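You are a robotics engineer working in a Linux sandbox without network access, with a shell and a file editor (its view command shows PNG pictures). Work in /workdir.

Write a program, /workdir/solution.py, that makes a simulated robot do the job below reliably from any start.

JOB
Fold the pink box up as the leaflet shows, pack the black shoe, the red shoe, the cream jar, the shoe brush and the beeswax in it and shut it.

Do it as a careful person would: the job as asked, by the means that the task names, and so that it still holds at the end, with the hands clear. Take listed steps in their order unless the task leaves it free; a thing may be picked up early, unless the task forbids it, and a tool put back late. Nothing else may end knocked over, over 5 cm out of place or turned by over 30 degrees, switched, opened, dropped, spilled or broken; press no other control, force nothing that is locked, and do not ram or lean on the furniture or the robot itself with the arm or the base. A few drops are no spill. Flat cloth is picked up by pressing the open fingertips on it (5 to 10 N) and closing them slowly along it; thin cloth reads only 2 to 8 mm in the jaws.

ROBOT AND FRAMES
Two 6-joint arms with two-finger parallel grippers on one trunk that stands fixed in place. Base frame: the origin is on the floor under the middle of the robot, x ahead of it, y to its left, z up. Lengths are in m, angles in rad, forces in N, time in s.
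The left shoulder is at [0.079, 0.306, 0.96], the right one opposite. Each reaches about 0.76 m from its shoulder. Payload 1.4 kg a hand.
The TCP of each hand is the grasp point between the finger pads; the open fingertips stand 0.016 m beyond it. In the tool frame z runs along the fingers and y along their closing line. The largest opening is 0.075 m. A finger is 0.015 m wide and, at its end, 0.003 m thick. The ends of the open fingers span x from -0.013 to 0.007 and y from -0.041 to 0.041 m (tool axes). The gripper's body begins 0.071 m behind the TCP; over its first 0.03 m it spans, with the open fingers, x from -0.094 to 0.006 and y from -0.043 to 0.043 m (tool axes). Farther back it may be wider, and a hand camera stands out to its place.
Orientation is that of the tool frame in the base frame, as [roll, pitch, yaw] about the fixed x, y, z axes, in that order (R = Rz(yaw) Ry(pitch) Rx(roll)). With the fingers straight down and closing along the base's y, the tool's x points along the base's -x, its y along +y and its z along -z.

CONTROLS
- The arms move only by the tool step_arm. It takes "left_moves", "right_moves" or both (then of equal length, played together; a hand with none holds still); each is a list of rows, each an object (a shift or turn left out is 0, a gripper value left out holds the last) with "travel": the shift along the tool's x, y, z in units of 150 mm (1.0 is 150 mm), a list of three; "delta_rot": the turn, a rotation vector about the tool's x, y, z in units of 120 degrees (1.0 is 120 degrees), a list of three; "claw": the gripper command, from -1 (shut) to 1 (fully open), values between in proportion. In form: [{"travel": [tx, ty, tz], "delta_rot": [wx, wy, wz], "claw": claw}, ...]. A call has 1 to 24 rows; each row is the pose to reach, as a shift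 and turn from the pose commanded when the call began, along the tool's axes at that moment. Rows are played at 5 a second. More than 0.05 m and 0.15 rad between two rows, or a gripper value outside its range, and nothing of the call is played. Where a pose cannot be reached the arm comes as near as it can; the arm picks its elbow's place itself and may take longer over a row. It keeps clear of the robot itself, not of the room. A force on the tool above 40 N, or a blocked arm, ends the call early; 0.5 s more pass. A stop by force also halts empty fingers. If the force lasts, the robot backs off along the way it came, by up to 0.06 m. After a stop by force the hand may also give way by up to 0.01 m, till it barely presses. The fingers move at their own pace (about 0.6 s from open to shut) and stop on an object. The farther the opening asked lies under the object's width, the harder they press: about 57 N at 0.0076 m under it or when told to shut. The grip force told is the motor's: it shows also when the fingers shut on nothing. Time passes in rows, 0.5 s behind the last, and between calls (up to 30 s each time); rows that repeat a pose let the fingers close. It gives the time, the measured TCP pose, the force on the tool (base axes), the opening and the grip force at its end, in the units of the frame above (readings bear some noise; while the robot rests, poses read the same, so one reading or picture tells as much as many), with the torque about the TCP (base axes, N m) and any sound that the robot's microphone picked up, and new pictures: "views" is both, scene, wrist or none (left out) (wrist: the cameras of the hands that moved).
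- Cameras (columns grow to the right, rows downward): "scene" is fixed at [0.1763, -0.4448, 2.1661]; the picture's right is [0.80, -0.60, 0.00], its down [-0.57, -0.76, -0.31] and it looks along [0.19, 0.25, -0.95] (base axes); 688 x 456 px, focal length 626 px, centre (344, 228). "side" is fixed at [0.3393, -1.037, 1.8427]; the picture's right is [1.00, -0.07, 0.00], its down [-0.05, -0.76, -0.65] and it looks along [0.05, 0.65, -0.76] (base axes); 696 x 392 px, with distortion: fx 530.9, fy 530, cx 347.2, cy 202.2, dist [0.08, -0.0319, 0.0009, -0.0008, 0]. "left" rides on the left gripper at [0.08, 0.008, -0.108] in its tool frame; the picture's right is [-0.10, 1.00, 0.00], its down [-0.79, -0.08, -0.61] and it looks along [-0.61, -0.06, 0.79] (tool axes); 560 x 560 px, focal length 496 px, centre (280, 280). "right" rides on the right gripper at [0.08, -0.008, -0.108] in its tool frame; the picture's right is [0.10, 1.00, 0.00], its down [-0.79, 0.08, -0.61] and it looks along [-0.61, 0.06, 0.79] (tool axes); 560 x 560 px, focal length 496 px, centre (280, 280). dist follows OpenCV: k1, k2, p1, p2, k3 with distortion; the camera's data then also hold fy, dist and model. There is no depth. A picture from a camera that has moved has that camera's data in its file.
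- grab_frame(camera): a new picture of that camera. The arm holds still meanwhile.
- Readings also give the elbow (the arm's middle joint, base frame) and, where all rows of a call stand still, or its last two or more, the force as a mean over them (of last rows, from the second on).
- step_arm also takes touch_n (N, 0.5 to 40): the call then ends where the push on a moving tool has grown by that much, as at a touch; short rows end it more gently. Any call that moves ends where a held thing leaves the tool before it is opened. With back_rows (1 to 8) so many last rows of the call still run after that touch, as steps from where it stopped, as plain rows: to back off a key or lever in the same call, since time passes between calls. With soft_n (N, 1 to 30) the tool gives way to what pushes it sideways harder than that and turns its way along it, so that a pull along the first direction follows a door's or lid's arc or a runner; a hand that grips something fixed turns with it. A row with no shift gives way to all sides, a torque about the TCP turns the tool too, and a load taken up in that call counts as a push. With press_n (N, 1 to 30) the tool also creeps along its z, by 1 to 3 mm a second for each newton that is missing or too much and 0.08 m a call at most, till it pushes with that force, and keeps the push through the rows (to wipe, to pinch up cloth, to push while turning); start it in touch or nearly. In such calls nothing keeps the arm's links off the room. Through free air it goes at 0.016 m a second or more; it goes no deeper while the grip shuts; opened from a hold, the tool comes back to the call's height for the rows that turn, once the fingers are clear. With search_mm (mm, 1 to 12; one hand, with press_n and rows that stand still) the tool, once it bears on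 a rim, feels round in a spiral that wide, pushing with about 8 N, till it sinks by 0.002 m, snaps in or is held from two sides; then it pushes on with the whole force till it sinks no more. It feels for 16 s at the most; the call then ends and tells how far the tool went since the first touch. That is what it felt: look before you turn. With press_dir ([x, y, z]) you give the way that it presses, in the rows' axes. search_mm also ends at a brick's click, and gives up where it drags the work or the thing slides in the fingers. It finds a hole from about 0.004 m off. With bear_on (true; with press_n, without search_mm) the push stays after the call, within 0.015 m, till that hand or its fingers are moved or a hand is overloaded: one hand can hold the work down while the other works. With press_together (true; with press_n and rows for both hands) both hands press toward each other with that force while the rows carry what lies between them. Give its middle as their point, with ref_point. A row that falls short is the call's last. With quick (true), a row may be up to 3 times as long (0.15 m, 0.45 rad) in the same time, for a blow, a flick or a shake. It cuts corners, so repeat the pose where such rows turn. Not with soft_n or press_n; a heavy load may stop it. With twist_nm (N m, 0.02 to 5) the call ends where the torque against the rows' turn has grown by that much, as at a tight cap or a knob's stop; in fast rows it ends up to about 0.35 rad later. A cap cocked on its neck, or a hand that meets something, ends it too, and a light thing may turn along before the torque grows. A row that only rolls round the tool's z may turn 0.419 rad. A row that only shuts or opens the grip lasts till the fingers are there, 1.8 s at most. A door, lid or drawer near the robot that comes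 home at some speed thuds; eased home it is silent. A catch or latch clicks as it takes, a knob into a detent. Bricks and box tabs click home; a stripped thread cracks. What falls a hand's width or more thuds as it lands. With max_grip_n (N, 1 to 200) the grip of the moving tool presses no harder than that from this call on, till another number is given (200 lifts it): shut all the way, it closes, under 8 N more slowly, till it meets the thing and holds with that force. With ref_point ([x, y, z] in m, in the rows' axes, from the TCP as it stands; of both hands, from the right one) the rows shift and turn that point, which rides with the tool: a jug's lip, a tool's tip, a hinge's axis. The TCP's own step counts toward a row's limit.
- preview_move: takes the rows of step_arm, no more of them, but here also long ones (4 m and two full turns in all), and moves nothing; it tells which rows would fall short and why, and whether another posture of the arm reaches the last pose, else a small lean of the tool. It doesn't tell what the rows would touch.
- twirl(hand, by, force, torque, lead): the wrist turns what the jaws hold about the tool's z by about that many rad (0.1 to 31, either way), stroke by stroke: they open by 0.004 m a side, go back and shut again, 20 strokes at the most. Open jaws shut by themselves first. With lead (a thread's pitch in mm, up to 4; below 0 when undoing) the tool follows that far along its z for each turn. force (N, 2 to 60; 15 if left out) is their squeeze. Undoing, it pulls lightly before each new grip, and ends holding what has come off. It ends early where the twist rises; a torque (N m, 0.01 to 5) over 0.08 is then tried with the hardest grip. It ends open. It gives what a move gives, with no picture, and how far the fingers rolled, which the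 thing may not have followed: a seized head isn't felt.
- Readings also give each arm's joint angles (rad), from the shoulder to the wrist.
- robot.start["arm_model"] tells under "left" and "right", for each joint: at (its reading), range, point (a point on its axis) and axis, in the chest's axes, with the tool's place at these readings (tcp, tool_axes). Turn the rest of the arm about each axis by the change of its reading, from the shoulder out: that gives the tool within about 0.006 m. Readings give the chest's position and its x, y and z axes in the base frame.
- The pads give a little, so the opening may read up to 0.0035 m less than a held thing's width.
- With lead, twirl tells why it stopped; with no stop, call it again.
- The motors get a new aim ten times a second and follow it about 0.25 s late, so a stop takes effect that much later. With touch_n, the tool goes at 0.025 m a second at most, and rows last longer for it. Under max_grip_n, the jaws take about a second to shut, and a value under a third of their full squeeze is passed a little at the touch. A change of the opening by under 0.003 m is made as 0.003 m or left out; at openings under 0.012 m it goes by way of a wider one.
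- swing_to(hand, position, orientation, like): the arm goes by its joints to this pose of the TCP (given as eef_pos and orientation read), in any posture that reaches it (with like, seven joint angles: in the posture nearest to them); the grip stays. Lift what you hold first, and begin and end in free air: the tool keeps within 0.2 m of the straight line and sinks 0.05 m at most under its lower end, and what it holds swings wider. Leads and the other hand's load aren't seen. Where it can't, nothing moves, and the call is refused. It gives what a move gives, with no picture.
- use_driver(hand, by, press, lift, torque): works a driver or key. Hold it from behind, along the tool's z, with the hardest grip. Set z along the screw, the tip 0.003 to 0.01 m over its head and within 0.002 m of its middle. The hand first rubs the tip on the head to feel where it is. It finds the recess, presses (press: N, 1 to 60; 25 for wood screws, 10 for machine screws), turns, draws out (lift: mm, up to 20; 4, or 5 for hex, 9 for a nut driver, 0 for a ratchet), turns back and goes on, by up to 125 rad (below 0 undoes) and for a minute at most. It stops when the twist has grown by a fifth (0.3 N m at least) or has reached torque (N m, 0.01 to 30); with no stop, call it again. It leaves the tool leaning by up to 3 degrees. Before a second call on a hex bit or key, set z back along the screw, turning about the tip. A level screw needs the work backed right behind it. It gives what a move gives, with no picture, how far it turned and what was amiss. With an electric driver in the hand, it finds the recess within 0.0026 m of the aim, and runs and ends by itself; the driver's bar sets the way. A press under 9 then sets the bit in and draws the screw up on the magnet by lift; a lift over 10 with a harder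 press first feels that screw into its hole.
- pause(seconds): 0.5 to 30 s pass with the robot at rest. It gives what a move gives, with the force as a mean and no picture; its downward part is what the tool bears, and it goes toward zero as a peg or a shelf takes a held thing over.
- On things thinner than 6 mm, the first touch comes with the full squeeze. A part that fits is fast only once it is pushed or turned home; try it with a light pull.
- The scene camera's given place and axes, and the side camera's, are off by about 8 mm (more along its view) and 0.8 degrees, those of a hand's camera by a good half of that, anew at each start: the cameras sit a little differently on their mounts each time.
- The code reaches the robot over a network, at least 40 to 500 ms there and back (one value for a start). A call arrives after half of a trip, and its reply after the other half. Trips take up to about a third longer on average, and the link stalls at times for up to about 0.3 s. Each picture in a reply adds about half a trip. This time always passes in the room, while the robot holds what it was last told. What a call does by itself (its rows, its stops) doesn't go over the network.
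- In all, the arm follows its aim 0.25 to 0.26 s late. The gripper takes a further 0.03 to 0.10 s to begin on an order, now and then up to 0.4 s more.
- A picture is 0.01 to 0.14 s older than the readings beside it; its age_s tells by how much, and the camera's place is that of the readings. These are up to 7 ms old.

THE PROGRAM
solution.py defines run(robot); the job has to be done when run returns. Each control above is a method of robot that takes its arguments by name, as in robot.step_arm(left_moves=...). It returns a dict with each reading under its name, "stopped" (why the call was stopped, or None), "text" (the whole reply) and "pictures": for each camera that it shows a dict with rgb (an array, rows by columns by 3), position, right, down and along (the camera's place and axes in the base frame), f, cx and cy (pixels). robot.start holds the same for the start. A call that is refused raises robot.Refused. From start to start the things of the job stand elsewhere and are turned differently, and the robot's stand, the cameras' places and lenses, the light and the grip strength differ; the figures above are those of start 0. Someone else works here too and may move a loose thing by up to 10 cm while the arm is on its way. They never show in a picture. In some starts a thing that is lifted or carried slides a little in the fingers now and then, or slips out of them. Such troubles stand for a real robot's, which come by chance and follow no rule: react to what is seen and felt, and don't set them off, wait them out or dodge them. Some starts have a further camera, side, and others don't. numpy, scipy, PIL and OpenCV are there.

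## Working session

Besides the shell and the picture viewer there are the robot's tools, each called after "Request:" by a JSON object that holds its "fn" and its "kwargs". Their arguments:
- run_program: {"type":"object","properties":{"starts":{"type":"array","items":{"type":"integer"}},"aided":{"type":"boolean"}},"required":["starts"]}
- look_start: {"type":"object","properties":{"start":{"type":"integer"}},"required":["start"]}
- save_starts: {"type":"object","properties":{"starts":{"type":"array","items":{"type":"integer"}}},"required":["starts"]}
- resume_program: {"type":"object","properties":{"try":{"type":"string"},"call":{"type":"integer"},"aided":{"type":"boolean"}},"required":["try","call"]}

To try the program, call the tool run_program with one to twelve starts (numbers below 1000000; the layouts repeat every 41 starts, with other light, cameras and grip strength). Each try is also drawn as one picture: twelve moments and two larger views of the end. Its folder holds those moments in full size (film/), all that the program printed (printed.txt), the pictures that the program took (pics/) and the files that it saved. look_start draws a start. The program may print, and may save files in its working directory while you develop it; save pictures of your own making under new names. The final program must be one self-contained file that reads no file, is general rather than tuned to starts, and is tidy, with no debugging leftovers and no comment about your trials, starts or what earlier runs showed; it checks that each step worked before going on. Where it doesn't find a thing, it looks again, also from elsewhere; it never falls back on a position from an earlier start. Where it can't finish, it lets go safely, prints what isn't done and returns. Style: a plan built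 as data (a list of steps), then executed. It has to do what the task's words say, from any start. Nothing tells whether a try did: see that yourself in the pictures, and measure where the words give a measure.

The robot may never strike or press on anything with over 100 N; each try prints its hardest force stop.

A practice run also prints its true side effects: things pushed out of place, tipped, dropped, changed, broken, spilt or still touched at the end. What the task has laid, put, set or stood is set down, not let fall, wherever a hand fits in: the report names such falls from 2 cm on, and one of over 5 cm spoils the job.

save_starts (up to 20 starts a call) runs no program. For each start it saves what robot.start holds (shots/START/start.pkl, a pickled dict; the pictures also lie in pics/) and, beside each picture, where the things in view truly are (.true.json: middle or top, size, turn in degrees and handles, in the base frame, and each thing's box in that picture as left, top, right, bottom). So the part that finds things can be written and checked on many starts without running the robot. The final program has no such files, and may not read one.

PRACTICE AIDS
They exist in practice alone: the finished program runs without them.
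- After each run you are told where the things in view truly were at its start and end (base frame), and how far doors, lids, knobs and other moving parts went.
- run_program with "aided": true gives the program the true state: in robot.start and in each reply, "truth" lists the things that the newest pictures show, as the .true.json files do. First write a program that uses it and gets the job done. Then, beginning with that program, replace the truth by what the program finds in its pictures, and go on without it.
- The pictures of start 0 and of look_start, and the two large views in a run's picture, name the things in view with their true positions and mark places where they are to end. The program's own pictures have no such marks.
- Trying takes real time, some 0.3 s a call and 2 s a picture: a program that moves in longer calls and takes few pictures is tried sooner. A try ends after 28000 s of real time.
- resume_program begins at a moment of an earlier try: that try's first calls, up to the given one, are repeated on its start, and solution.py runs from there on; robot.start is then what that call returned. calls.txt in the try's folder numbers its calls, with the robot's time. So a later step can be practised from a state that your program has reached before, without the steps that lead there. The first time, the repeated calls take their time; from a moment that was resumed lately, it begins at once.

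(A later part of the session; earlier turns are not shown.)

Request:
{"fn": "run_program", "kwargs": {"starts": [360,361,362,363,364,365,366,367,368,369,371,400], "aided": true}}

```text
start 360: the program ran to its end; ended at 53 s after 30 calls; force stops 0; side effects: none; picture: runs/118_start360/film.png
truly, at the start (base frame, m): pink box middle [0.353, -0.015, 0.741], turned 163.0 degrees; black shoe middle [0.44, 0.244, 0.755], turned -12.0 degrees; pink box inside top [0.352, -0.016, 0.743], turned 163.0 degrees; red shoe middle [0.286, 0.24, 0.755], turned 169.0 degrees; cream jar middle [0.412, -0.448, 0.755], turned -159.0 degrees; shoe brush middle [0.566, -0.409, 0.753], turned -4.0 degrees; beeswax middle [0.339, -0.354, 0.751], turned -8.0 degrees; pink box right side middle [0.217, 0.026, 0.741], turned to 0.0 degrees (shut 90.0, open 0.0); pink box right front ear middle [0.243, 0.114, 0.741], turned to 0.0 degrees (shut 90.0, open 0.0); pink box front wall middle [0.379, 0.071, 0.741], turned to -0.0 degrees (shut 90.0, open 0.0); pink box right back ear middle [0.192, -0.059, 0.741], turned to 0.0 degrees (shut 90.0, open 0.0); pink box wall top middle [0.386, 0.094, 0.741], turned to -0.0 degrees (shut 90.0, open 0.0); pink box back wall middle [0.327, -0.101, 0.741], turned to -0.0 degrees (shut 90.0, open 0.0); pink box lid middle [0.303, -0.182, 0.741], turned to -0.0 degrees (shut 90.0, open 0.0); pink box lid flap middle [0.28, -0.258, 0.741], turned to 0.0 degrees (shut 90.0, open 0.0); pink box inner wall middle [0.392, 0.117, 0.741], turned to -0.0 degrees (shut 90.0, open 0.0)
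truly, at the end (base frame, m): pink box middle [0.353, -0.015, 0.741], turned 163.0 degrees; black shoe middle [0.44, 0.244, 0.755], turned -12.0 degrees; pink box inside top [0.352, -0.016, 0.743], turned 163.0 degrees; red shoe middle [0.286, 0.24, 0.755], turned 169.0 degrees; cream jar middle [0.412, -0.448, 0.755], turned -159.0 degrees; shoe brush middle [0.566, -0.409, 0.753], turned -4.0 degrees; beeswax middle [0.339, -0.354, 0.751], turned -8.0 degrees; orange last forepart middle [0.326, -0.545, 0.767], turned -90.0 degrees; red last forepart middle [0.327, -0.63, 0.767], turned -90.0 degrees; green last forepart middle [0.326, -0.715, 0.767], turned -90.0 degrees; yellow last forepart middle [0.471, -0.63, 0.767], turned -90.0 degrees; blue last forepart middle [0.471, -0.715, 0.767], turned -90.0 degrees; pink box lid flap middle [0.28, -0.258, 0.741], turned to 0.0 degrees (shut 90.0, open 0.0)
truly, parts that move: pink box right side turns from 90 (shut) to 0 (open) degrees: 0 at the start, 0 to 0 on the way, 0 at the end; pink box right front ear turns from 90 (shut) to 0 (open) degrees: 0 at the start, 0 to 0 on the way, 0 at the end; pink box front wall turns from 90 (shut) to 0 (open) degrees: -0 at the start, -0 to -0 on the way, -0 at the end; pink box right back ear turns from 90 (shut) to 0 (open) degrees: 0 at the start, 0 to 0 on the way, 0 at the end; pink box wall top turns from 90 (shut) to 0 (open) degrees: -0 at the start, -0 to -0 on the way, -0 at the end; pink box back wall turns from 90 (shut) to 0 (open) degrees: -0 at the start, -0 to -0 on the way, -0 at the end; pink box lid turns from 90 (shut) to 0 (open) degrees: -0 at the start, -0 to -0 on the way, -0 at the end; pink box lid flap turns from 90 (shut) to 0 (open) degrees: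 0 at the start, 0 to 0 on the way, 0 at the end
Setback: the box cannot be made out
Setback: the box cannot be made out
Setback: the box cannot be made out
Setback: the box cannot be made out
Setback: the box cannot be made out
Setback: the box cannot be made out
Setback: the box cannot be made out
Setback: the box cannot be made out
Setback: the box cannot be made out
Setback: the box cannot be made out
Setback: the box cannot be made out
Setback: the box cannot be made out
Setback: the box cannot be made out
Setback: the box cannot be made out
Not done: calibrate the arms; bring the things within reach; fold up the sides; fold the four ears in; fold the front wall up, over and into its slots; raise the back wall with the lid; fold the lid's wings in; fold the lid's flap in; pack the things; shut the lid

start 361: the program ran to its end; ended at 1496 s after 795 calls; force stops 0; side effects: none; picture: runs/118_start361/film.png
truly, at the start (base frame, m): pink box middle [0.447, -0.043, 0.741], turned 13.0 degrees; black shoe middle [0.555, 0.322, 0.755], turned -141.0 degrees; pink box inside top [0.447, -0.042, 0.743], turned 13.0 degrees; red shoe middle [0.456, 0.328, 0.755], turned 173.0 degrees; cream jar middle [0.322, -0.305, 0.755], turned 114.0 degrees; shoe brush middle [0.536, -0.432, 0.753], turned 179.0 degrees; beeswax middle [0.476, -0.337, 0.751], turned 172.0 degrees; orange last forepart middle [0.376, -0.495, 0.767], turned -90.0 degrees; red last forepart middle [0.377, -0.58, 0.767], turned -90.0 degrees; green last forepart middle [0.376, -0.665, 0.767], turned -90.0 degrees; pink box lid flap middle [0.389, 0.205, 0.741], turned to 0.0 degrees (shut 90.0, open 0.0); yellow last forepart middle [0.521, -0.58, 0.767], turned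 -90.0 degrees; blue last forepart middle [0.521, -0.665, 0.767], turned -90.0 degrees; pink box lid middle [0.407, 0.126, 0.741], turned to -0.0 degrees (shut 90.0, open 0.0); pink box left lid wing middle [0.278, 0.099, 0.741], turned to 0.0 degrees (shut 90.0, open 0.0); pink box left front ear middle [0.33, -0.165, 0.741], turned to 0.0 degrees (shut 90.0, open 0.0)
truly, at the end (base frame, m): pink box middle [0.416, -0.071, 0.741], turned 151.0 degrees; black shoe middle [0.386, -0.027, 0.758], turned -117.0 degrees; pink box inside top [0.415, -0.072, 0.743], turned 151.0 degrees; red shoe middle [0.36, -0.079, 0.758], turned -117.0 degrees; cream jar middle [0.5, -0.093, 0.758], turned 98.0 degrees; shoe brush middle [0.453, -0.136, 0.756], turned -119.0 degrees; beeswax middle [0.457, -0.071, 0.754], turned 67.0 degrees; red last forepart middle [0.377, -0.58, 0.767], turned -90.0 degrees; orange last forepart middle [0.376, -0.495, 0.767], turned -90.0 degrees; green last forepart middle [0.376, -0.665, 0.767], turned -90.0 degrees; yellow last forepart middle [0.521, -0.58, 0.767], turned -90.0 degrees; blue last forepart middle [0.521, -0.665, 0.767], turned -90.0 degrees
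truly, parts that move: pink box lid flap turns from 90 (shut) to 0 (open) degrees: 0 at the start, -0.2 to 115.2 on the way, 83.6 at the end; pink box lid turns from 90 (shut) to 0 (open) degrees: -0 at the start, -2.3 to 95.9 on the way, 95.8 at the end; pink box left lid wing turns from 90 (shut) to 0 (open) degrees: 0 at the start, 0 to 149 on the way, 87.3 at the end; pink box left front ear turns from 90 (shut) to 0 (open) degrees: 0 at the start, -40.6 to 152.8 on the way, 89.5 at the end; pink box right lid wing turns from 90 (shut) to 0 (open) degrees: 0 at the start, 0 to 148.7 on the way, 87.4 at the end; pink box back wall turns from 90 (shut) to 0 (open) degrees: -0 at the start, -1.7 to 90.7 on the way, 87.1 at the end; pink box right back ear turns from 90 (shut) to 0 (open) degrees: 0 at the start, -43.7 to 144.4 on the way, 89.3 at the end; pink box right side turns from 90 (shut) to 0 (open) degrees: 0 at the start, 0 to 151.7 on the way, 89.9 at the end
The box is folded, packed and shut.

start 362: the program ran to its end; ended at 1615 s after 820 calls; force stops 0; side effects: none; picture: runs/118_start362/film.png
truly, at the start (base frame, m): pink box middle [0.398, 0.01, 0.741], turned 166.0 degrees; black shoe middle [0.276, 0.264, 0.755], turned -22.0 degrees; pink box inside top [0.398, 0.009, 0.743], turned 166.0 degrees; red shoe middle [0.434, 0.251, 0.755], turned -53.0 degrees; cream jar middle [0.295, -0.428, 0.755], turned -13.0 degrees; shoe brush middle [0.391, -0.445, 0.753], turned -150.0 degrees; beeswax middle [0.298, -0.35, 0.751], turned 57.0 degrees; pink box right front ear middle [0.283, 0.134, 0.741], turned to 0.0 degrees (shut 90.0, open 0.0); pink box right side middle [0.261, 0.045, 0.741], turned to 0.0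 degrees (shut 90.0, open 0.0); pink box front wall middle [0.421, 0.097, 0.741], turned to -0.0 degrees (shut 90.0, open 0.0); pink box wall top middle [0.426, 0.121, 0.741], turned to -0.0 degrees (shut 90.0, open 0.0); pink box inner wall middle [0.432, 0.143, 0.741], turned to 0.0 degrees (shut 90.0, open 0.0); pink box lid flap middle [0.336, -0.236, 0.741], turned to 0.0 degrees (shut 90.0, open 0.0); pink box right back ear middle [0.239, -0.041, 0.741], turned to 0.0 degrees (shut 90.0, open 0.0); pink box lid middle [0.355, -0.159, 0.741], turned to 0.0 degrees (shut 90.0, open 0.0); pink box back wall middle [0.376, -0.077, 0.741], turned to -0.0 degrees (shut 90.0, open 0.0)
truly, at the end (base frame, m): pink box middle [0.405, -0.046, 0.741], turned 150.0 degrees; black shoe middle [0.379, -0.003, 0.758], turned 59.0 degrees; pink box inside top [0.404, -0.048, 0.743], turned 150.0 degrees; red shoe middle [0.352, -0.052, 0.758], turned -119.0 degrees; cream jar middle [0.485, -0.068, 0.758], turned 87.0 degrees; shoe brush middle [0.441, -0.113, 0.756], turned -120.0 degrees; beeswax middle [0.446, -0.047, 0.754], turned 60.0 degrees; orange last forepart middle [0.326, -0.545, 0.767], turned -90.0 degrees; red last forepart middle [0.327, -0.63, 0.767], turned -90.0 degrees; green last forepart middle [0.326, -0.715, 0.767], turned -90.0 degrees; yellow last forepart middle [0.471, -0.63, 0.767], turned -90.0 degrees; blue last forepart middle [0.471, -0.715, 0.767], turned -90.0 degrees
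truly, parts that move: pink box right front ear turns from 90 (shut) to 0 (open) degrees: 0 at the start, -34.7 to 151.8 on the way, 89.5 at the end; pink box right side turns from 90 (shut) to 0 (open) degrees: 0 at the start, 0 to 149.5 on the way, 89.9 at the end; pink box front wall turns from 90 (shut) to 0 (open) degrees: -0 at the start, -0 to 91.4 on the way, 89.3 at the end; pink box wall top turns from 90 (shut) to 0 (open) degrees: -0 at the start, -0.1 to 98.4 on the way, 80.8 at the end; pink box inner wall turns from 90 (shut) to 0 (open) degrees: 0 at the start, 0 to 109.4 on the way, 98.1 at the end; pink box lid flap turns from 90 (shut) to 0 (open) degrees: 0 at the start, -0.9 to 116.2 on the way, 83.6 at the end; pink box right back ear turns from 90 (shut) to 0 (open) degrees: 0 at the start, -35.3 to 150.8 on the way, 89.3 at the end; pink box lid turns from 90 (shut) to 0 (open) degrees: 0 at the start, -0.7 to 95.8 on the way, 95.8 at the end
Setback: the left side is not between the jaws
The box is folded, packed and shut.

start 363: the program ran to its end; ended at 1566 s after 761 calls; force stops 0; side effects: none; picture: runs/118_start363/film.png
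truly, at the start (base frame, m): pink box middle [0.413, -0.13, 0.741], turned 33.0 degrees; black shoe middle [0.499, 0.175, 0.755], turned 94.0 degrees; pink box inside top [0.412, -0.128, 0.743], turned 33.0 degrees; red shoe middle [0.315, 0.199, 0.755], turned -72.0 degrees; cream jar middle [0.405, -0.415, 0.755], turned 26.0 degrees; shoe brush middle [0.258, -0.414, 0.753], turned -117.0 degrees; beeswax middle [0.536, -0.441, 0.751], turned 47.0 degrees; pink box lid middle [0.319, 0.017, 0.741], turned to -0.0 degrees (shut 90.0, open 0.0); pink box lid flap middle [0.275, 0.084, 0.741], turned to 0.0 degrees (shut 90.0, open 0.0); pink box left lid wing middle [0.206, -0.052, 0.741], turned to 0.0 degrees (shut 90.0, open 0.0); pink box back wall middle [0.364, -0.054, 0.741], turned to -0.0 degrees (shut 90.0, open 0.0); pink box left back ear middle [0.245, -0.131, 0.741], turned to 0.0 degrees (shut 90.0, open 0.0); pink box right lid wing middle [0.429, 0.091, 0.741], turned to 0.0 degrees (shut 90.0, open 0.0); pink box left front ear middle [0.343, -0.283, 0.741], turned to 0.0 degrees (shut 90.0, open 0.0); pink box left side middle [0.293, -0.207, 0.741], turned to 0.0 degrees (shut 90.0, open 0.0); pink box right back ear middle [0.484, 0.022, 0.741], turned to 0.0 degrees (shut 90.0, open 0.0)
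truly, at the end (base frame, m): pink box middle [0.405, -0.085, 0.741], turned 150.0 degrees; black shoe middle [0.381, -0.04, 0.758], turned 59.0 degrees; pink box inside top [0.404, -0.086, 0.743], turned 150.0 degrees; red shoe middle [0.351, -0.093, 0.758], turned -121.0 degrees; cream jar middle [0.488, -0.107, 0.758], turned 23.0 degrees; shoe brush middle [0.442, -0.146, 0.756], turned 61.0 degrees; beeswax middle [0.443, -0.086, 0.754], turned 57.0 degrees; orange last forepart middle [0.326, -0.545, 0.767], turned -90.0 degrees; red last forepart middle [0.327, -0.63, 0.767], turned -90.0 degrees; green last forepart middle [0.326, -0.715, 0.767], turned -90.0 degrees; yellow last forepart middle [0.471, -0.63, 0.767], turned -90.0 degrees; blue last forepart middle [0.471, -0.715, 0.767], turned -90.0 degrees
truly, parts that move: pink box lid turns from 90 (shut) to 0 (open) degrees: -0 at the start, -1.6 to 95.9 on the way, 95.8 at the end; pink box lid flap turns from 90 (shut) to 0 (open) degrees: 0 at the start, 0 to 115.7 on the way, 83.6 at the end; pink box left lid wing turns from 90 (shut) to 0 (open) degrees: 0 at the start, 0 to 149.1 on the way, 87.4 at the end; pink box back wall turns from 90 (shut) to 0 (open) degrees: -0 at the start, -1.3 to 90.6 on the way, 87.1 at the end; pink box left back ear turns from 90 (shut) to 0 (open) degrees: 0 at the start, -40.6 to 152 on the way, 89.3 at the end; pink box right lid wing turns from 90 (shut) to 0 (open) degrees: 0 at the start, 0 to 148.3 on the way, 87.4 at the end; pink box left front ear turns from 90 (shut) to 0 (open) degrees: 0 at the start, -40 to 152.1 on the way, 89.5 at the end; pink box left side turns from 90 (shut) to 0 (open) degrees: 0 at the start, 0 to 150.9 on the way, 90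 at the end
The box is folded, packed and shut.

start 364: the program ran to its end; ended at 1494 s after 799 calls; force stops 0; side effects: none; picture: runs/118_start364/film.png
truly, at the start (base frame, m): pink box middle [0.362, -0.087, 0.741], turned -24.0 degrees; black shoe middle [0.288, 0.218, 0.755], turned 88.0 degrees; pink box inside top [0.362, -0.085, 0.743], turned -24.0 degrees; red shoe middle [0.284, 0.311, 0.755], turned -113.0 degrees; cream jar middle [0.344, -0.341, 0.755], turned 71.0 degrees; shoe brush middle [0.398, -0.403, 0.753], turned 84.0 degrees; beeswax middle [0.474, -0.318, 0.751], turned 147.0 degrees; red last forepart middle [0.327, -0.63, 0.767], turned -90.0 degrees; orange last forepart middle [0.326, -0.545, 0.767], turned -90.0 degrees; pink box left back ear middle [0.269, 0.053, 0.741], turned to 0.0 degrees (shut 90.0, open 0.0); pink box left side middle [0.232, -0.028, 0.741], turned to 0.0 degrees (shut 90.0, open 0.0); green last forepart middle [0.326, -0.715, 0.767], turned -90.0 degrees; pink box left lid wing middle [0.314, 0.129, 0.741], turned to 0.0 degrees (shut 90.0, open 0.0); pink box back wall middle [0.399, -0.005, 0.741], turned to -0.0 degrees (shut 90.0, open 0.0); pink box left front ear middle [0.194, -0.111, 0.741], turned to 0.0 degrees (shut 90.0, open 0.0); pink box lid middle [0.434, 0.072, 0.741], turned to -0.0 degrees (shut 90.0, open 0.0)
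truly, at the end (base frame, m): pink box middle [0.422, -0.082, 0.741], turned 151.0 degrees; black shoe middle [0.397, -0.034, 0.758], turned 66.0 degrees; pink box inside top [0.421, -0.083, 0.743], turned 151.0 degrees; red shoe middle [0.366, -0.09, 0.758], turned -123.0 degrees; cream jar middle [0.506, -0.105, 0.758], turned 96.0 degrees; shoe brush middle [0.458, -0.142, 0.756], turned -119.0 degrees; beeswax middle [0.463, -0.078, 0.754], turned -119.0 degrees; orange last forepart middle [0.326, -0.545, 0.767], turned -90.0 degrees; red last forepart middle [0.327, -0.63, 0.767], turned -90.0 degrees; green last forepart middle [0.326, -0.715, 0.767], turned -90.0 degrees; yellow last forepart middle [0.471, -0.63, 0.767], turned -90.0 degrees; blue last forepart middle [0.471, -0.715, 0.767], turned -90.0 degrees
truly, parts that move: pink box left back ear turns from 90 (shut) to 0 (open) degrees: 0 at the start, -39.4 to 152.7 on the way, 89.3 at the end; pink box left side turns from 90 (shut) to 0 (open) degrees: 0 at the start, 0 to 150.5 on the way, 89.8 at the end; pink box left lid wing turns from 90 (shut) to 0 (open) degrees: 0 at the start, 0 to 148.6 on the way, 87.1 at the end; pink box back wall turns from 90 (shut) to 0 (open) degrees: -0 at the start, -0.8 to 90.6 on the way, 87.1 at the end; pink box left front ear turns from 90 (shut) to 0 (open) degrees: 0 at the start, -38.8 to 153.2 on the way, 89.5 at the end; pink box lid turns from 90 (shut) to 0 (open) degrees: -0 at the start, -1.8 to 95.8 on the way, 95.8 at the end; pink box inner wall turns from 90 (shut) to 0 (open) degrees: 0 at the start, -0.1 to 109.3 on the way, 95.6 at the end; pink box lid flap turns from 90 (shut) to 0 (open) degrees: 0 at the start, 0 to 116 on the way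, 83.6 at the end
The box is folded, packed and shut.

start 365: the program ran to its end; ended at 2787 s after 1733 calls; force stops 0; side effects: sample flat black on the floor; sample flat black was dropped, not set down; picture: runs/118_start365/film.png
truly, at the start (base frame, m): pink box middle [0.335, -0.161, 0.741], turned 8.0 degrees; black shoe middle [0.361, 0.24, 0.755], turned -62.0 degrees; pink box inside top [0.335, -0.16, 0.743], turned 8.0 degrees; red shoe middle [0.19, 0.173, 0.755], turned 6.0 degrees; cream jar middle [0.437, -0.371, 0.755], turned -124.0 degrees; shoe brush middle [0.439, -0.516, 0.753], turned -83.0 degrees; beeswax middle [0.238, -0.409, 0.751], turned -137.0 degrees; pink box lid middle [0.312, 0.011, 0.741], turned to -0.0 degrees (shut 90.0, open 0.0); pink box lid flap middle [0.301, 0.091, 0.741], turned to 0.0 degrees (shut 90.0, open 0.0); pink box back wall middle [0.323, -0.072, 0.741], turned to -0.0 degrees (shut 90.0, open 0.0); pink box left lid wing middle [0.18, -0.004, 0.741], turned to 0.0 degrees (shut 90.0, open 0.0); pink box left back ear middle [0.182, -0.092, 0.741], turned to 0.0 degrees (shut 90.0, open 0.0); pink box inner wall middle [0.353, -0.297, 0.741], turned to 0.0 degrees (shut 90.0, open 0.0); pink box wall top middle [0.35, -0.274, 0.741], turned to -0.0 degrees (shut 90.0, open 0.0); pink box right lid wing middle [0.442, 0.032, 0.741], turned to 0.0 degrees (shut 90.0, open 0.0); pink box front wall middle [0.347, -0.25, 0.741], turned to -0.0 degrees (shut 90.0, open 0.0)
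truly, at the end (base frame, m): pink box middle [0.356, 0.078, 0.741], turned 180.0 degrees; black shoe middle [0.227, 0.465, 0.015], turned -89.0 degrees; pink box inside top [0.356, 0.076, 0.743], turned 180.0 degrees; red shoe middle [0.405, 0.042, 0.758], turned -91.0 degrees; cream jar middle [0.275, 0.097, 0.758], turned 7.0 degrees; shoe brush middle [0.292, 0.038, 0.756], turned -86.0 degrees; beeswax middle [0.324, 0.098, 0.754], turned -86.0 degrees; orange last forepart middle [0.276, -0.545, 0.767], turned -90.0 degrees; red last forepart middle [0.277, -0.63, 0.767], turned -90.0 degrees; green last forepart middle [0.276, -0.715, 0.767], turned -90.0 degrees; yellow last forepart middle [0.421, -0.63, 0.767], turned -90.0 degrees; blue last forepart middle [0.421, -0.715, 0.767], turned -90.0 degrees
truly, parts that move: pink box lid turns from 90 (shut) to 0 (open) degrees: -0 at the start, -1.9 to 12.7 on the way, -0.9 at the end; pink box lid flap turns from 90 (shut) to 0 (open) degrees: 0 at the start, 0 to 115.6 on the way, 66.9 at the end; pink box back wall turns from 90 (shut) to 0 (open) degrees: -0 at the start, -2 to 87.5 on the way, 30.6 at the end; pink box left lid wing turns from 90 (shut) to 0 (open) degrees: 0 at the start, 0 to 149.2 on the way, 87.3 at the end; pink box left back ear turns from 90 (shut) to 0 (open) degrees: 0 at the start, -39.3 to 152.1 on the way, 88.8 at the end; pink box inner wall turns from 90 (shut) to 0 (open) degrees: 0 at the start, -0.1 to 110.9 on the way, 97.2 at the end; pink box wall top turns from 90 (shut) to 0 (open) degrees: -0 at the start, -0.2 to 97.2 on the way, 81.7 at the end; pink box right lid wing turns from 90 (shut) to 0 (open) degrees: 0 at the start, 0 to 149.2 on the way, 87.3 at the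 end
Setback: the black shoe is not where it was
Setback: the red shoe slipped from the jaws
Setback: a move was stopped (stopped in row 6 (right hand): the arm was blocked (hand on something outside); the commanded pose is now the measured one)
Setback: a move was stopped (stopped in row 16 (right hand): the arm was blocked (hand on something outside); the commanded pose is now the measured one)
Setback: a move was stopped (stopped in row 16 (right hand): the arm was blocked (hand on something outside); the commanded pose is now the measured one)
Setback: the fingers did not get under the lid
Setback: the black shoe is not where it was
Setback: there is no place for the box at which the arms can go on
Setback: there is no place for the box at which the arms can go on
Setback: there is no place for the box at which the arms can go on
Setback: there is no place for the box at which the arms can go on
Setback: there is no place for the box at which the arms can go on
Setback: there is no place for the box at which the arms can go on
Setback: there is no place for the box at which the arms can go on
Setback: there is no place for the box at which the arms can go on
Setback: there is no place for the box at which the arms can go on
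Setback: there is no place for the box at which the arms can go on
Setback: there is no place for the box at which the arms can go on
Setback: there is no place for the box at which the arms can go on
Not done: pack the things; shut the lid

start 366: the program ran to its end; ended at 1475 s after 886 calls; force stops 0; side effects: none; picture: runs/118_start366/film.png
truly, at the start (base frame, m): pink box middle [0.474, -0.204, 0.741], turned 1.0 degrees; black shoe middle [0.521, 0.165, 0.755], turned -112.0 degrees; pink box inside top [0.474, -0.202, 0.743], turned 1.0 degrees; red shoe middle [0.581, 0.286, 0.755], turned -69.0 degrees; cream jar middle [0.384, -0.468, 0.755], turned -64.0 degrees; shoe brush middle [0.69, -0.385, 0.753], turned -152.0 degrees; beeswax middle [0.567, -0.405, 0.751], turned -172.0 degrees; pink box left front ear middle [0.333, -0.297, 0.741], turned to 0.0 degrees (shut 90.0, open 0.0); pink box left side middle [0.332, -0.205, 0.741], turned to 0.0 degrees (shut 90.0, open 0.0); pink box left back ear middle [0.331, -0.116, 0.741], turned to 0.0 degrees (shut 90.0, open 0.0); pink box front wall middle [0.475, -0.293, 0.741], turned to -0.0 degrees (shut 90.0, open 0.0); pink box wall top middle [0.475, -0.317, 0.741], turned to -0.0 degrees (shut 90.0, open 0.0); pink box inner wall middle [0.475, -0.34, 0.741], turned to 0.0 degrees (shut 90.0, open 0.0); pink box back wall middle [0.473, -0.114, 0.741], turned to -0.0 degrees (shut 90.0, open 0.0); pink box left lid wing middle [0.339, -0.028, 0.741], turned to 0.0 degrees (shut 90.0, open 0.0); pink box lid middle [0.472, -0.029, 0.741], turned to -0.0 degrees (shut 90.0, open 0.0)
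truly, at the end (base frame, m): pink box middle [0.439, -0.125, 0.741], turned 144.0 degrees; black shoe middle [0.419, -0.081, 0.758], turned -126.0 degrees; pink box inside top [0.438, -0.126, 0.743], turned 144.0 degrees; red shoe middle [0.385, -0.125, 0.758], turned -128.0 degrees; cream jar middle [0.523, -0.157, 0.758], turned -114.0 degrees; shoe brush middle [0.471, -0.198, 0.756], turned -127.0 degrees; beeswax middle [0.485, -0.127, 0.754], turned -127.0 degrees; orange last forepart middle [0.426, -0.595, 0.767], turned -90.0 degrees; red last forepart middle [0.427, -0.68, 0.767], turned -90.0 degrees; green last forepart middle [0.426, -0.765, 0.767], turned -90.0 degrees; yellow last forepart middle [0.571, -0.68, 0.767], turned -90.0 degrees
truly, parts that move: pink box left front ear turns from 90 (shut) to 0 (open) degrees: 0 at the start, -22.2 to 150.9 on the way, 89.5 at the end; pink box left side turns from 90 (shut) to 0 (open) degrees: 0 at the start, 0 to 145.5 on the way, 88.8 at the end; pink box left back ear turns from 90 (shut) to 0 (open) degrees: 0 at the start, -22.6 to 153.1 on the way, 89.3 at the end; pink box front wall turns from 90 (shut) to 0 (open) degrees: -0 at the start, -0 to 91.3 on the way, 89.3 at the end; pink box wall top turns from 90 (shut) to 0 (open) degrees: -0 at the start, -0 to 98.2 on the way, 83.6 at the end; pink box inner wall turns from 90 (shut) to 0 (open) degrees: 0 at the start, 0 to 110.7 on the way, 95.3 at the end; pink box back wall turns from 90 (shut) to 0 (open) degrees: -0 at the start, -0.2 to 90.6 on the way, 87.1 at the end; pink box left lid wing turns from 90 (shut) to 0 (open) degrees: 0 at the start, 0 to 148.9 on the way, 87.3 at the end
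Setback: the left arm's calibration did not come out
Setback: there is no place to put the black shoe aside
Setback: the cream jar is not where it was
The box is folded, packed and shut.

start 367: the program ran to its end; ended at 1589 s after 815 calls; force stops 0; side effects: none; picture: runs/118_start367/film.png
truly, at the start (base frame, m): pink box middle [0.409, -0.137, 0.741], turned 31.0 degrees; black shoe middle [0.34, 0.236, 0.755], turned 102.0 degrees; pink box inside top [0.408, -0.136, 0.743], turned 31.0 degrees; red shoe middle [0.389, 0.316, 0.755], turned -93.0 degrees; cream jar middle [0.302, -0.414, 0.755], turned 113.0 degrees; shoe brush middle [0.509, -0.443, 0.753], turned 166.0 degrees; beeswax middle [0.27, -0.337, 0.751], turned -4.0 degrees; pink box lid flap middle [0.279, 0.082, 0.741], turned to 0.0 degrees (shut 90.0, open 0.0); pink box lid middle [0.32, 0.013, 0.741], turned to -0.0 degrees (shut 90.0, open 0.0); pink box left lid wing middle [0.205, -0.052, 0.741], turned to 0.0 degrees (shut 90.0, open 0.0); pink box back wall middle [0.363, -0.06, 0.741], turned to -0.0 degrees (shut 90.0, open 0.0); pink box left back ear middle [0.242, -0.133, 0.741], turned to 0.0 degrees (shut 90.0, open 0.0); pink box right lid wing middle [0.433, 0.083, 0.741], turned to 0.0 degrees (shut 90.0, open 0.0); pink box left side middle [0.287, -0.21, 0.741], turned to 0.0 degrees (shut 90.0, open 0.0); pink box left front ear middle [0.334, -0.288, 0.741], turned to 0.0 degrees (shut 90.0, open 0.0); pink box right back ear middle [0.486, 0.012, 0.741], turned to 0.0 degrees (shut 90.0, open 0.0)
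truly, at the end (base frame, m): pink box middle [0.406, -0.074, 0.741], turned 151.0 degrees; black shoe middle [0.38, -0.028, 0.758], turned 60.0 degrees; pink box inside top [0.405, -0.076, 0.743], turned 151.0 degrees; cream jar middle [0.496, -0.094, 0.758], turned 167.0 degrees; shoe brush middle [0.443, -0.139, 0.756], turned -119.0 degrees; beeswax middle [0.449, -0.077, 0.754], turned -118.0 degrees; orange last forepart middle [0.326, -0.545, 0.767], turned -90.0 degrees; red last forepart middle [0.327, -0.63, 0.767], turned -90.0 degrees; green last forepart middle [0.326, -0.715, 0.767], turned -90.0 degrees; yellow last forepart middle [0.471, -0.63, 0.767], turned -90.0 degrees; blue last forepart middle [0.471, -0.715, 0.767], turned -90.0 degrees
truly, parts that move: pink box lid flap turns from 90 (shut) to 0 (open) degrees: 0 at the start, -0.1 to 115.8 on the way, 83.6 at the end; pink box lid turns from 90 (shut) to 0 (open) degrees: -0 at the start, -0.6 to 95.8 on the way, 95.8 at the end; pink box left lid wing turns from 90 (shut) to 0 (open) degrees: 0 at the start, -5.7 to 148.3 on the way, 86.9 at the end; pink box back wall turns from 90 (shut) to 0 (open) degrees: -0 at the start, -3.4 to 90.7 on the way, 87.1 at the end; pink box left back ear turns from 90 (shut) to 0 (open) degrees: 0 at the start, -33.2 to 151.4 on the way, 89.3 at the end; pink box right lid wing turns from 90 (shut) to 0 (open) degrees: 0 at the start, 0 to 149 on the way, 87.4 at the end; pink box left side turns from 90 (shut) to 0 (open) degrees: 0 at the start, 0 to 149.1 on the way, 88.9 at the end; pink box left front ear turns from 90 (shut) to 0 (open) degrees: 0 at the start, -32.6 to 152.6 on the way, 89.5 at the end
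The box is folded, packed and shut.

start 368: the program ran to its end; ended at 1508 s after 910 calls; force stops 0; side effects: none; picture: runs/118_start368/film.png
truly, at the start (base frame, m): pink box middle [0.511, 0.016, 0.741], turned -161.0 degrees; black shoe middle [0.368, 0.324, 0.755], turned -90.0 degrees; pink box inside top [0.512, 0.015, 0.743], turned -161.0 degrees; red shoe middle [0.557, 0.384, 0.755], turned -63.0 degrees; cream jar middle [0.445, -0.299, 0.755], turned -7.0 degrees; shoe brush middle [0.347, -0.242, 0.753], turned -147.0 degrees; beeswax middle [0.586, -0.348, 0.751], turned 137.0 degrees; pink box right back ear middle [0.406, -0.114, 0.741], turned to 0.0 degrees (shut 90.0, open 0.0); pink box right side middle [0.377, -0.03, 0.741], turned to 0.0 degrees (shut 90.0, open 0.0); pink box right front ear middle [0.347, 0.056, 0.741], turned to 0.0 degrees (shut 90.0, open 0.0); pink box right lid wing middle [0.444, -0.194, 0.741], turned to 0.0 degrees (shut 90.0, open 0.0); pink box inner wall middle [0.466, 0.146, 0.741], turned to 0.0 degrees (shut 90.0, open 0.0); pink box wall top middle [0.474, 0.124, 0.741], turned to -0.0 degrees (shut 90.0, open 0.0); pink box front wall middle [0.482, 0.101, 0.741], turned to -0.0 degrees (shut 90.0, open 0.0); pink box back wall middle [0.541, -0.069, 0.741], turned to -0.0 degrees (shut 90.0, open 0.0); pink box lid middle [0.568, -0.148, 0.741], turned to 0.0 degrees (shut 90.0, open 0.0)
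truly, at the end (base frame, m): pink box middle [0.439, 0.126, 0.741], turned 36.0 degrees; black shoe middle [0.497, 0.134, 0.758], turned 124.0 degrees; pink box inside top [0.438, 0.127, 0.743], turned 36.0 degrees; red shoe middle [0.457, 0.181, 0.758], turned 125.0 degrees; beeswax middle [0.426, 0.086, 0.754], turned -54.0 degrees; green last forepart middle [0.426, -0.565, 0.767], turned -90.0 degrees; red last forepart middle [0.427, -0.48, 0.767], turned -90.0 degrees; orange last forepart middle [0.426, -0.395, 0.767], turned -90.0 degrees; blue last forepart middle [0.571, -0.565, 0.767], turned -90.0 degrees; yellow last forepart middle [0.571, -0.48, 0.767], turned -90.0 degrees
truly, parts that move: pink box right back ear turns from 90 (shut) to 0 (open) degrees: 0 at the start, -26.9 to 153 on the way, 89.3 at the end; pink box right side turns from 90 (shut) to 0 (open) degrees: 0 at the start, 0 to 147 on the way, 88.8 at the end; pink box right front ear turns from 90 (shut) to 0 (open) degrees: 0 at the start, -26.4 to 152.8 on the way, 89.5 at the end; pink box right lid wing turns from 90 (shut) to 0 (open) degrees: 0 at the start, -0.5 to 149.2 on the way, 87.3 at the end; pink box inner wall turns from 90 (shut) to 0 (open) degrees: 0 at the start, -0.4 to 108.5 on the way, 94.6 at the end; pink box wall top turns from 90 (shut) to 0 (open) degrees: -0 at the start, -0.3 to 98.4 on the way, 84.4 at the end; pink box front wall turns from 90 (shut) to 0 (open) degrees: -0 at the start, -1.8 to 91.4 on the way, 89.3 at the end; pink box back wall turns from 90 (shut) to 0 (open) degrees: -0 at the start, -0.6 to 90.7 on the way, 87.1 at the end
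Setback: the black shoe slipped from the jaws
The box is folded, packed and shut.

start 369: the program ran to its end; ended at 1610 s after 835 calls; force stops 0; side effects: none; picture: runs/118_start369/film.png
truly, at the start (base frame, m): pink box middle [0.485, -0.171, 0.741], turned -10.0 degrees; black shoe middle [0.433, 0.234, 0.755], turned 76.0 degrees; pink box inside top [0.486, -0.169, 0.743], turned -10.0 degrees; red shoe middle [0.579, 0.262, 0.755], turned 170.0 degrees; cream jar middle [0.422, -0.427, 0.755], turned 22.0 degrees; shoe brush middle [0.709, -0.358, 0.753], turned -76.0 degrees; beeswax middle [0.328, -0.376, 0.751], turned -150.0 degrees; pink box left front ear middle [0.33, -0.237, 0.741], turned to 0.0 degrees (shut 90.0, open 0.0); pink box left side middle [0.345, -0.147, 0.741], turned to 0.0 degrees (shut 90.0, open 0.0); pink box wall top middle [0.466, -0.283, 0.741], turned to -0.0 degrees (shut 90.0, open 0.0); pink box inner wall middle [0.463, -0.306, 0.741], turned to 0.0 degrees (shut 90.0, open 0.0); pink box front wall middle [0.47, -0.259, 0.741], turned to -0.0 degrees (shut 90.0, open 0.0); pink box left back ear middle [0.36, -0.059, 0.741], turned to 0.0 degrees (shut 90.0, open 0.0); pink box back wall middle [0.5, -0.082, 0.741], turned to -0.0 degrees (shut 90.0, open 0.0); pink box left lid wing middle [0.384, 0.026, 0.741], turned to 0.0 degrees (shut 90.0, open 0.0); orange last forepart middle [0.426, -0.545, 0.767], turned -90.0 degrees
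truly, at the end (base frame, m): pink box middle [0.435, 0.095, 0.741], turned 36.0 degrees; black shoe middle [0.488, 0.096, 0.758], turned -54.0 degrees; pink box inside top [0.434, 0.096, 0.743], turned 36.0 degrees; red shoe middle [0.461, 0.141, 0.758], turned -56.0 degrees; cream jar middle [0.379, 0.029, 0.758], turned 63.0 degrees; shoe brush middle [0.368, 0.086, 0.756], turned 125.0 degrees; beeswax middle [0.421, 0.057, 0.754], turned 125.0 degrees; orange last forepart middle [0.426, -0.545, 0.767], turned -90.0 degrees; red last forepart middle [0.427, -0.63, 0.767], turned -90.0 degrees; green last forepart middle [0.426, -0.715, 0.767], turned -90.0 degrees; yellow last forepart middle [0.571, -0.63, 0.767], turned -90.0 degrees
truly, parts that move: pink box left front ear turns from 90 (shut) to 0 (open) degrees: 0 at the start, -43.5 to 152.8 on the way, 89.5 at the end; pink box left side turns from 90 (shut) to 0 (open) degrees: 0 at the start, -0.1 to 151.7 on the way, 90.1 at the end; pink box wall top turns from 90 (shut) to 0 (open) degrees: -0 at the start, -0 to 98.3 on the way, 85.6 at the end; pink box inner wall turns from 90 (shut) to 0 (open) degrees: 0 at the start, 0 to 109.6 on the way, 93.4 at the end; pink box front wall turns from 90 (shut) to 0 (open) degrees: -0 at the start, -2.8 to 91.3 on the way, 89.3 at the end; pink box left back ear turns from 90 (shut) to 0 (open) degrees: 0 at the start, -44 to 153 on the way, 89.3 at the end; pink box back wall turns from 90 (shut) to 0 (open) degrees: -0 at the start, -6.4 to 90.6 on the way, 87.1 at the end; pink box left lid wing turns from 90 (shut) to 0 (open) degrees: 0 at the start, -0.2 to 148.6 on the way, 87.4 at the end
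The box is folded, packed and shut.

start 371: the program ran to its end; ended at 1589 s after 914 calls; force stops 0; side effects: none; picture: runs/118_start371/film.png
truly, at the start (base frame, m): pink box middle [0.415, -0.175, 0.741], turned 7.0 degrees; black shoe middle [0.505, 0.173, 0.755], turned -90.0 degrees; pink box inside top [0.414, -0.173, 0.743], turned 7.0 degrees; red shoe middle [0.376, 0.261, 0.755], turned -102.0 degrees; cream jar middle [0.502, -0.533, 0.755], turned 102.0 degrees; shoe brush middle [0.508, -0.435, 0.753], turned -108.0 degrees; beeswax middle [0.283, -0.383, 0.751], turned -7.0 degrees; red last forepart middle [0.377, -0.63, 0.767], turned -90.0 degrees; orange last forepart middle [0.376, -0.545, 0.767], turned -90.0 degrees; green last forepart middle [0.376, -0.715, 0.767], turned -90.0 degrees; yellow last forepart middle [0.521, -0.63, 0.767], turned -90.0 degrees; blue last forepart middle [0.521, -0.715, 0.767], turned -90.0 degrees; pink box lid flap middle [0.386, 0.078, 0.741], turned to 0.0 degrees (shut 90.0, open 0.0); pink box left front ear middle [0.284, -0.281, 0.741], turned to 0.0 degrees (shut 90.0, open 0.0); pink box lid middle [0.395, -0.001, 0.741], turned to -0.0 degrees (shut 90.0, open 0.0); pink box inner wall middle [0.43, -0.311, 0.741], turned to 0.0 degrees (shut 90.0, open 0.0)
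truly, at the end (base frame, m): pink box middle [0.414, -0.12, 0.741], turned 150.0 degrees; black shoe middle [0.382, -0.075, 0.758], turned -121.0 degrees; pink box inside top [0.413, -0.121, 0.743], turned 150.0 degrees; red shoe middle [0.356, -0.127, 0.758], turned -119.0 degrees; cream jar middle [0.498, -0.144, 0.758], turned -158.0 degrees; shoe brush middle [0.453, -0.187, 0.756], turned -120.0 degrees; beeswax middle [0.453, -0.12, 0.754], turned 60.0 degrees; orange last forepart middle [0.376, -0.545, 0.767], turned -90.0 degrees; red last forepart middle [0.377, -0.63, 0.767], turned -90.0 degrees; green last forepart middle [0.376, -0.715, 0.767], turned -90.0 degrees; yellow last forepart middle [0.521, -0.63, 0.767], turned -90.0 degrees; blue last forepart middle [0.521, -0.715, 0.767], turned -90.0 degrees
truly, parts that move: pink box lid flap turns from 90 (shut) to 0 (open) degrees: 0 at the start, 0 to 115.5 on the way, 83.6 at the end; pink box left front ear turns from 90 (shut) to 0 (open) degrees: 0 at the start, -32.4 to 152.7 on the way, 89.5 at the end; pink box lid turns from 90 (shut) to 0 (open) degrees: -0 at the start, -1.9 to 95.8 on the way, 95.8 at the end; pink box inner wall turns from 90 (shut) to 0 (open) degrees: 0 at the start, 0 to 110.5 on the way, 98.6 at the end; pink box wall top turns from 90 (shut) to 0 (open) degrees: -0 at the start, -0.2 to 97.1 on the way, 80.3 at the end; pink box right lid wing turns from 90 (shut) to 0 (open) degrees: 0 at the start, -0.2 to 149.3 on the way, 87.4 at the end; pink box right back ear turns from 90 (shut) to 0 (open) degrees: 0 at the start, -41.4 to 149.8 on the way, 89.3 at the end; pink box back wall turns from 90 (shut) to 0 (open) degrees: -0 at the start, -2.1 to 90.6 on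 the way, 87.1 at the end
Setback: the black shoe is not where it was
Setback: the fingers did not get under the lid
The box is folded, packed and shut.

start 400: the program ran to its end; ended at 1544 s after 834 calls; force stops 0; side effects: none; picture: runs/118_start400/film.png
truly, at the start (base frame, m): pink box middle [0.344, -0.134, 0.741], turned 12.0 degrees; black shoe middle [0.322, 0.21, 0.755], turned 32.0 degrees; pink box inside top [0.344, -0.132, 0.743], turned 12.0 degrees; red shoe middle [0.336, 0.31, 0.755], turned -91.0 degrees; cream jar middle [0.211, -0.376, 0.755], turned 161.0 degrees; shoe brush middle [0.322, -0.363, 0.753], turned -176.0 degrees; beeswax middle [0.247, -0.445, 0.751], turned 172.0 degrees; pink box inner wall middle [0.372, -0.268, 0.741], turned to 0.0 degrees (shut 90.0, open 0.0); pink box wall top middle [0.367, -0.245, 0.741], turned to -0.0 degrees (shut 90.0, open 0.0); pink box front wall middle [0.362, -0.222, 0.741], turned to -0.0 degrees (shut 90.0, open 0.0); pink box left front ear middle [0.223, -0.252, 0.741], turned to 0.0 degrees (shut 90.0, open 0.0); orange last forepart middle [0.276, -0.545, 0.767], turned -90.0 degrees; pink box right front ear middle [0.501, -0.195, 0.741], turned to 0.0 degrees (shut 90.0, open 0.0); pink box left side middle [0.205, -0.162, 0.741], turned to 0.0 degrees (shut 90.0, open 0.0); pink box lid flap middle [0.293, 0.116, 0.741], turned to 0.0 degrees (shut 90.0, open 0.0); yellow last forepart middle [0.421, -0.63, 0.767], turned -90.0 degrees
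truly, at the end (base frame, m): pink box middle [0.318, 0.037, 0.741], turned -179.0 degrees; black shoe middle [0.273, 0.062, 0.758], turned 90.0 degrees; pink box inside top [0.318, 0.036, 0.743], turned -179.0 degrees; red shoe middle [0.279, 0.007, 0.758], turned -90.0 degrees; cream jar middle [0.403, 0.064, 0.758], turned -67.0 degrees; shoe brush middle [0.381, 0.001, 0.756], turned -88.0 degrees; beeswax middle [0.352, 0.059, 0.754], turned -86.0 degrees; orange last forepart middle [0.276, -0.545, 0.767], turned -90.0 degrees; red last forepart middle [0.277, -0.63, 0.767], turned -90.0 degrees; green last forepart middle [0.276, -0.715, 0.767], turned -90.0 degrees; yellow last forepart middle [0.421, -0.63, 0.767], turned -90.0 degrees; blue last forepart middle [0.421, -0.715, 0.767], turned -90.0 degrees
truly, parts that move: pink box inner wall turns from 90 (shut) to 0 (open) degrees: 0 at the start, 0 to 109.8 on the way, 96.3 at the end; pink box wall top turns from 90 (shut) to 0 (open) degrees: -0 at the start, -0.2 to 98.3 on the way, 82.6 at the end; pink box front wall turns from 90 (shut) to 0 (open) degrees: -0 at the start, -4 to 91.4 on the way, 89.3 at the end; pink box left front ear turns from 90 (shut) to 0 (open) degrees: 0 at the start, -24.8 to 152.4 on the way, 89.5 at the end; pink box right front ear turns from 90 (shut) to 0 (open) degrees: 0 at the start, -41.3 to 152.8 on the way, 89.5 at the end; pink box left side turns from 90 (shut) to 0 (open) degrees: 0 at the start, 0 to 146.4 on the way, 88.8 at the end; pink box lid flap turns from 90 (shut) to 0 (open) degrees: 0 at the start, -0.1 to 116.2 on the way, 83.6 at the end; pink box right side turns from 90 (shut) to 0 (open) degrees: 0 at the start, -0.1 to 151.3 on the way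, 89.9 at the end
Setback: the cream jar is not where it was
The box is folded, packed and shut.
```

```bash
cd /workdir; head -12 runs/118_start360/log.txt | cut -c1-200; cat > t_tmp.py <<'EOF'
exec(open('vdev.py').read())
f=sorted(glob.glob('runs/118_start360/view_*.pkl'))[0]; v,W,d=saved_view(f)
print(v.card_redness, np.percentile(v.bright,[10,50,70,90,99]))
W.set_box(box_at(353,-15,163),5,2)
for nm,p in (('card',(353,-15,741)),('card',(303,-182,741)),('card',(392,117,741)),('table',(560,0,741)),('table',(560,-200,741)),('table',(300,-480,741))):
    px=v.pixels(apply(inverse(W.camera(v)),np.array(p,float))).astype(int); print(nm,v.raw[px[1],px[0]],'%.3f %.3f'%(v.redness[px[1],px[0]],v.blueness[px[1],px[0]]),v.clear[px[1],px[0]])
mont([v.raw,overlay(v,W),np.clip(v.pink*200,0,255),v.clear*255],2)
EOF
python3 t_tmp.py
```

```text
== STAGE 0 calibrate the arms
    see 3 scene 0.03
    see 3 scene 0.35
    see 3 scene 0.42
    see 3 scene 0.33
Setback: the box cannot be made out
    see 4 scene 0.09
    see 4 scene 0.35
    see 4 scene 0.41
    see 4 scene 0.36
    see 5 scene 0.03
    see 5 scene 0.36
0.14263003 [ 46.1 113.4 135.5 154.3 169.2]
card [161 120 125] 0.143 0.018 True
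card [154 115 116] 0.145 0.010 True
card [163 121 125] 0.139 0.014 True
table [145 148 139] -0.012 -0.029 True
table [136 138 128] -0.008 -0.039 True
table [125 127 119] -0.012 -0.037 True
```

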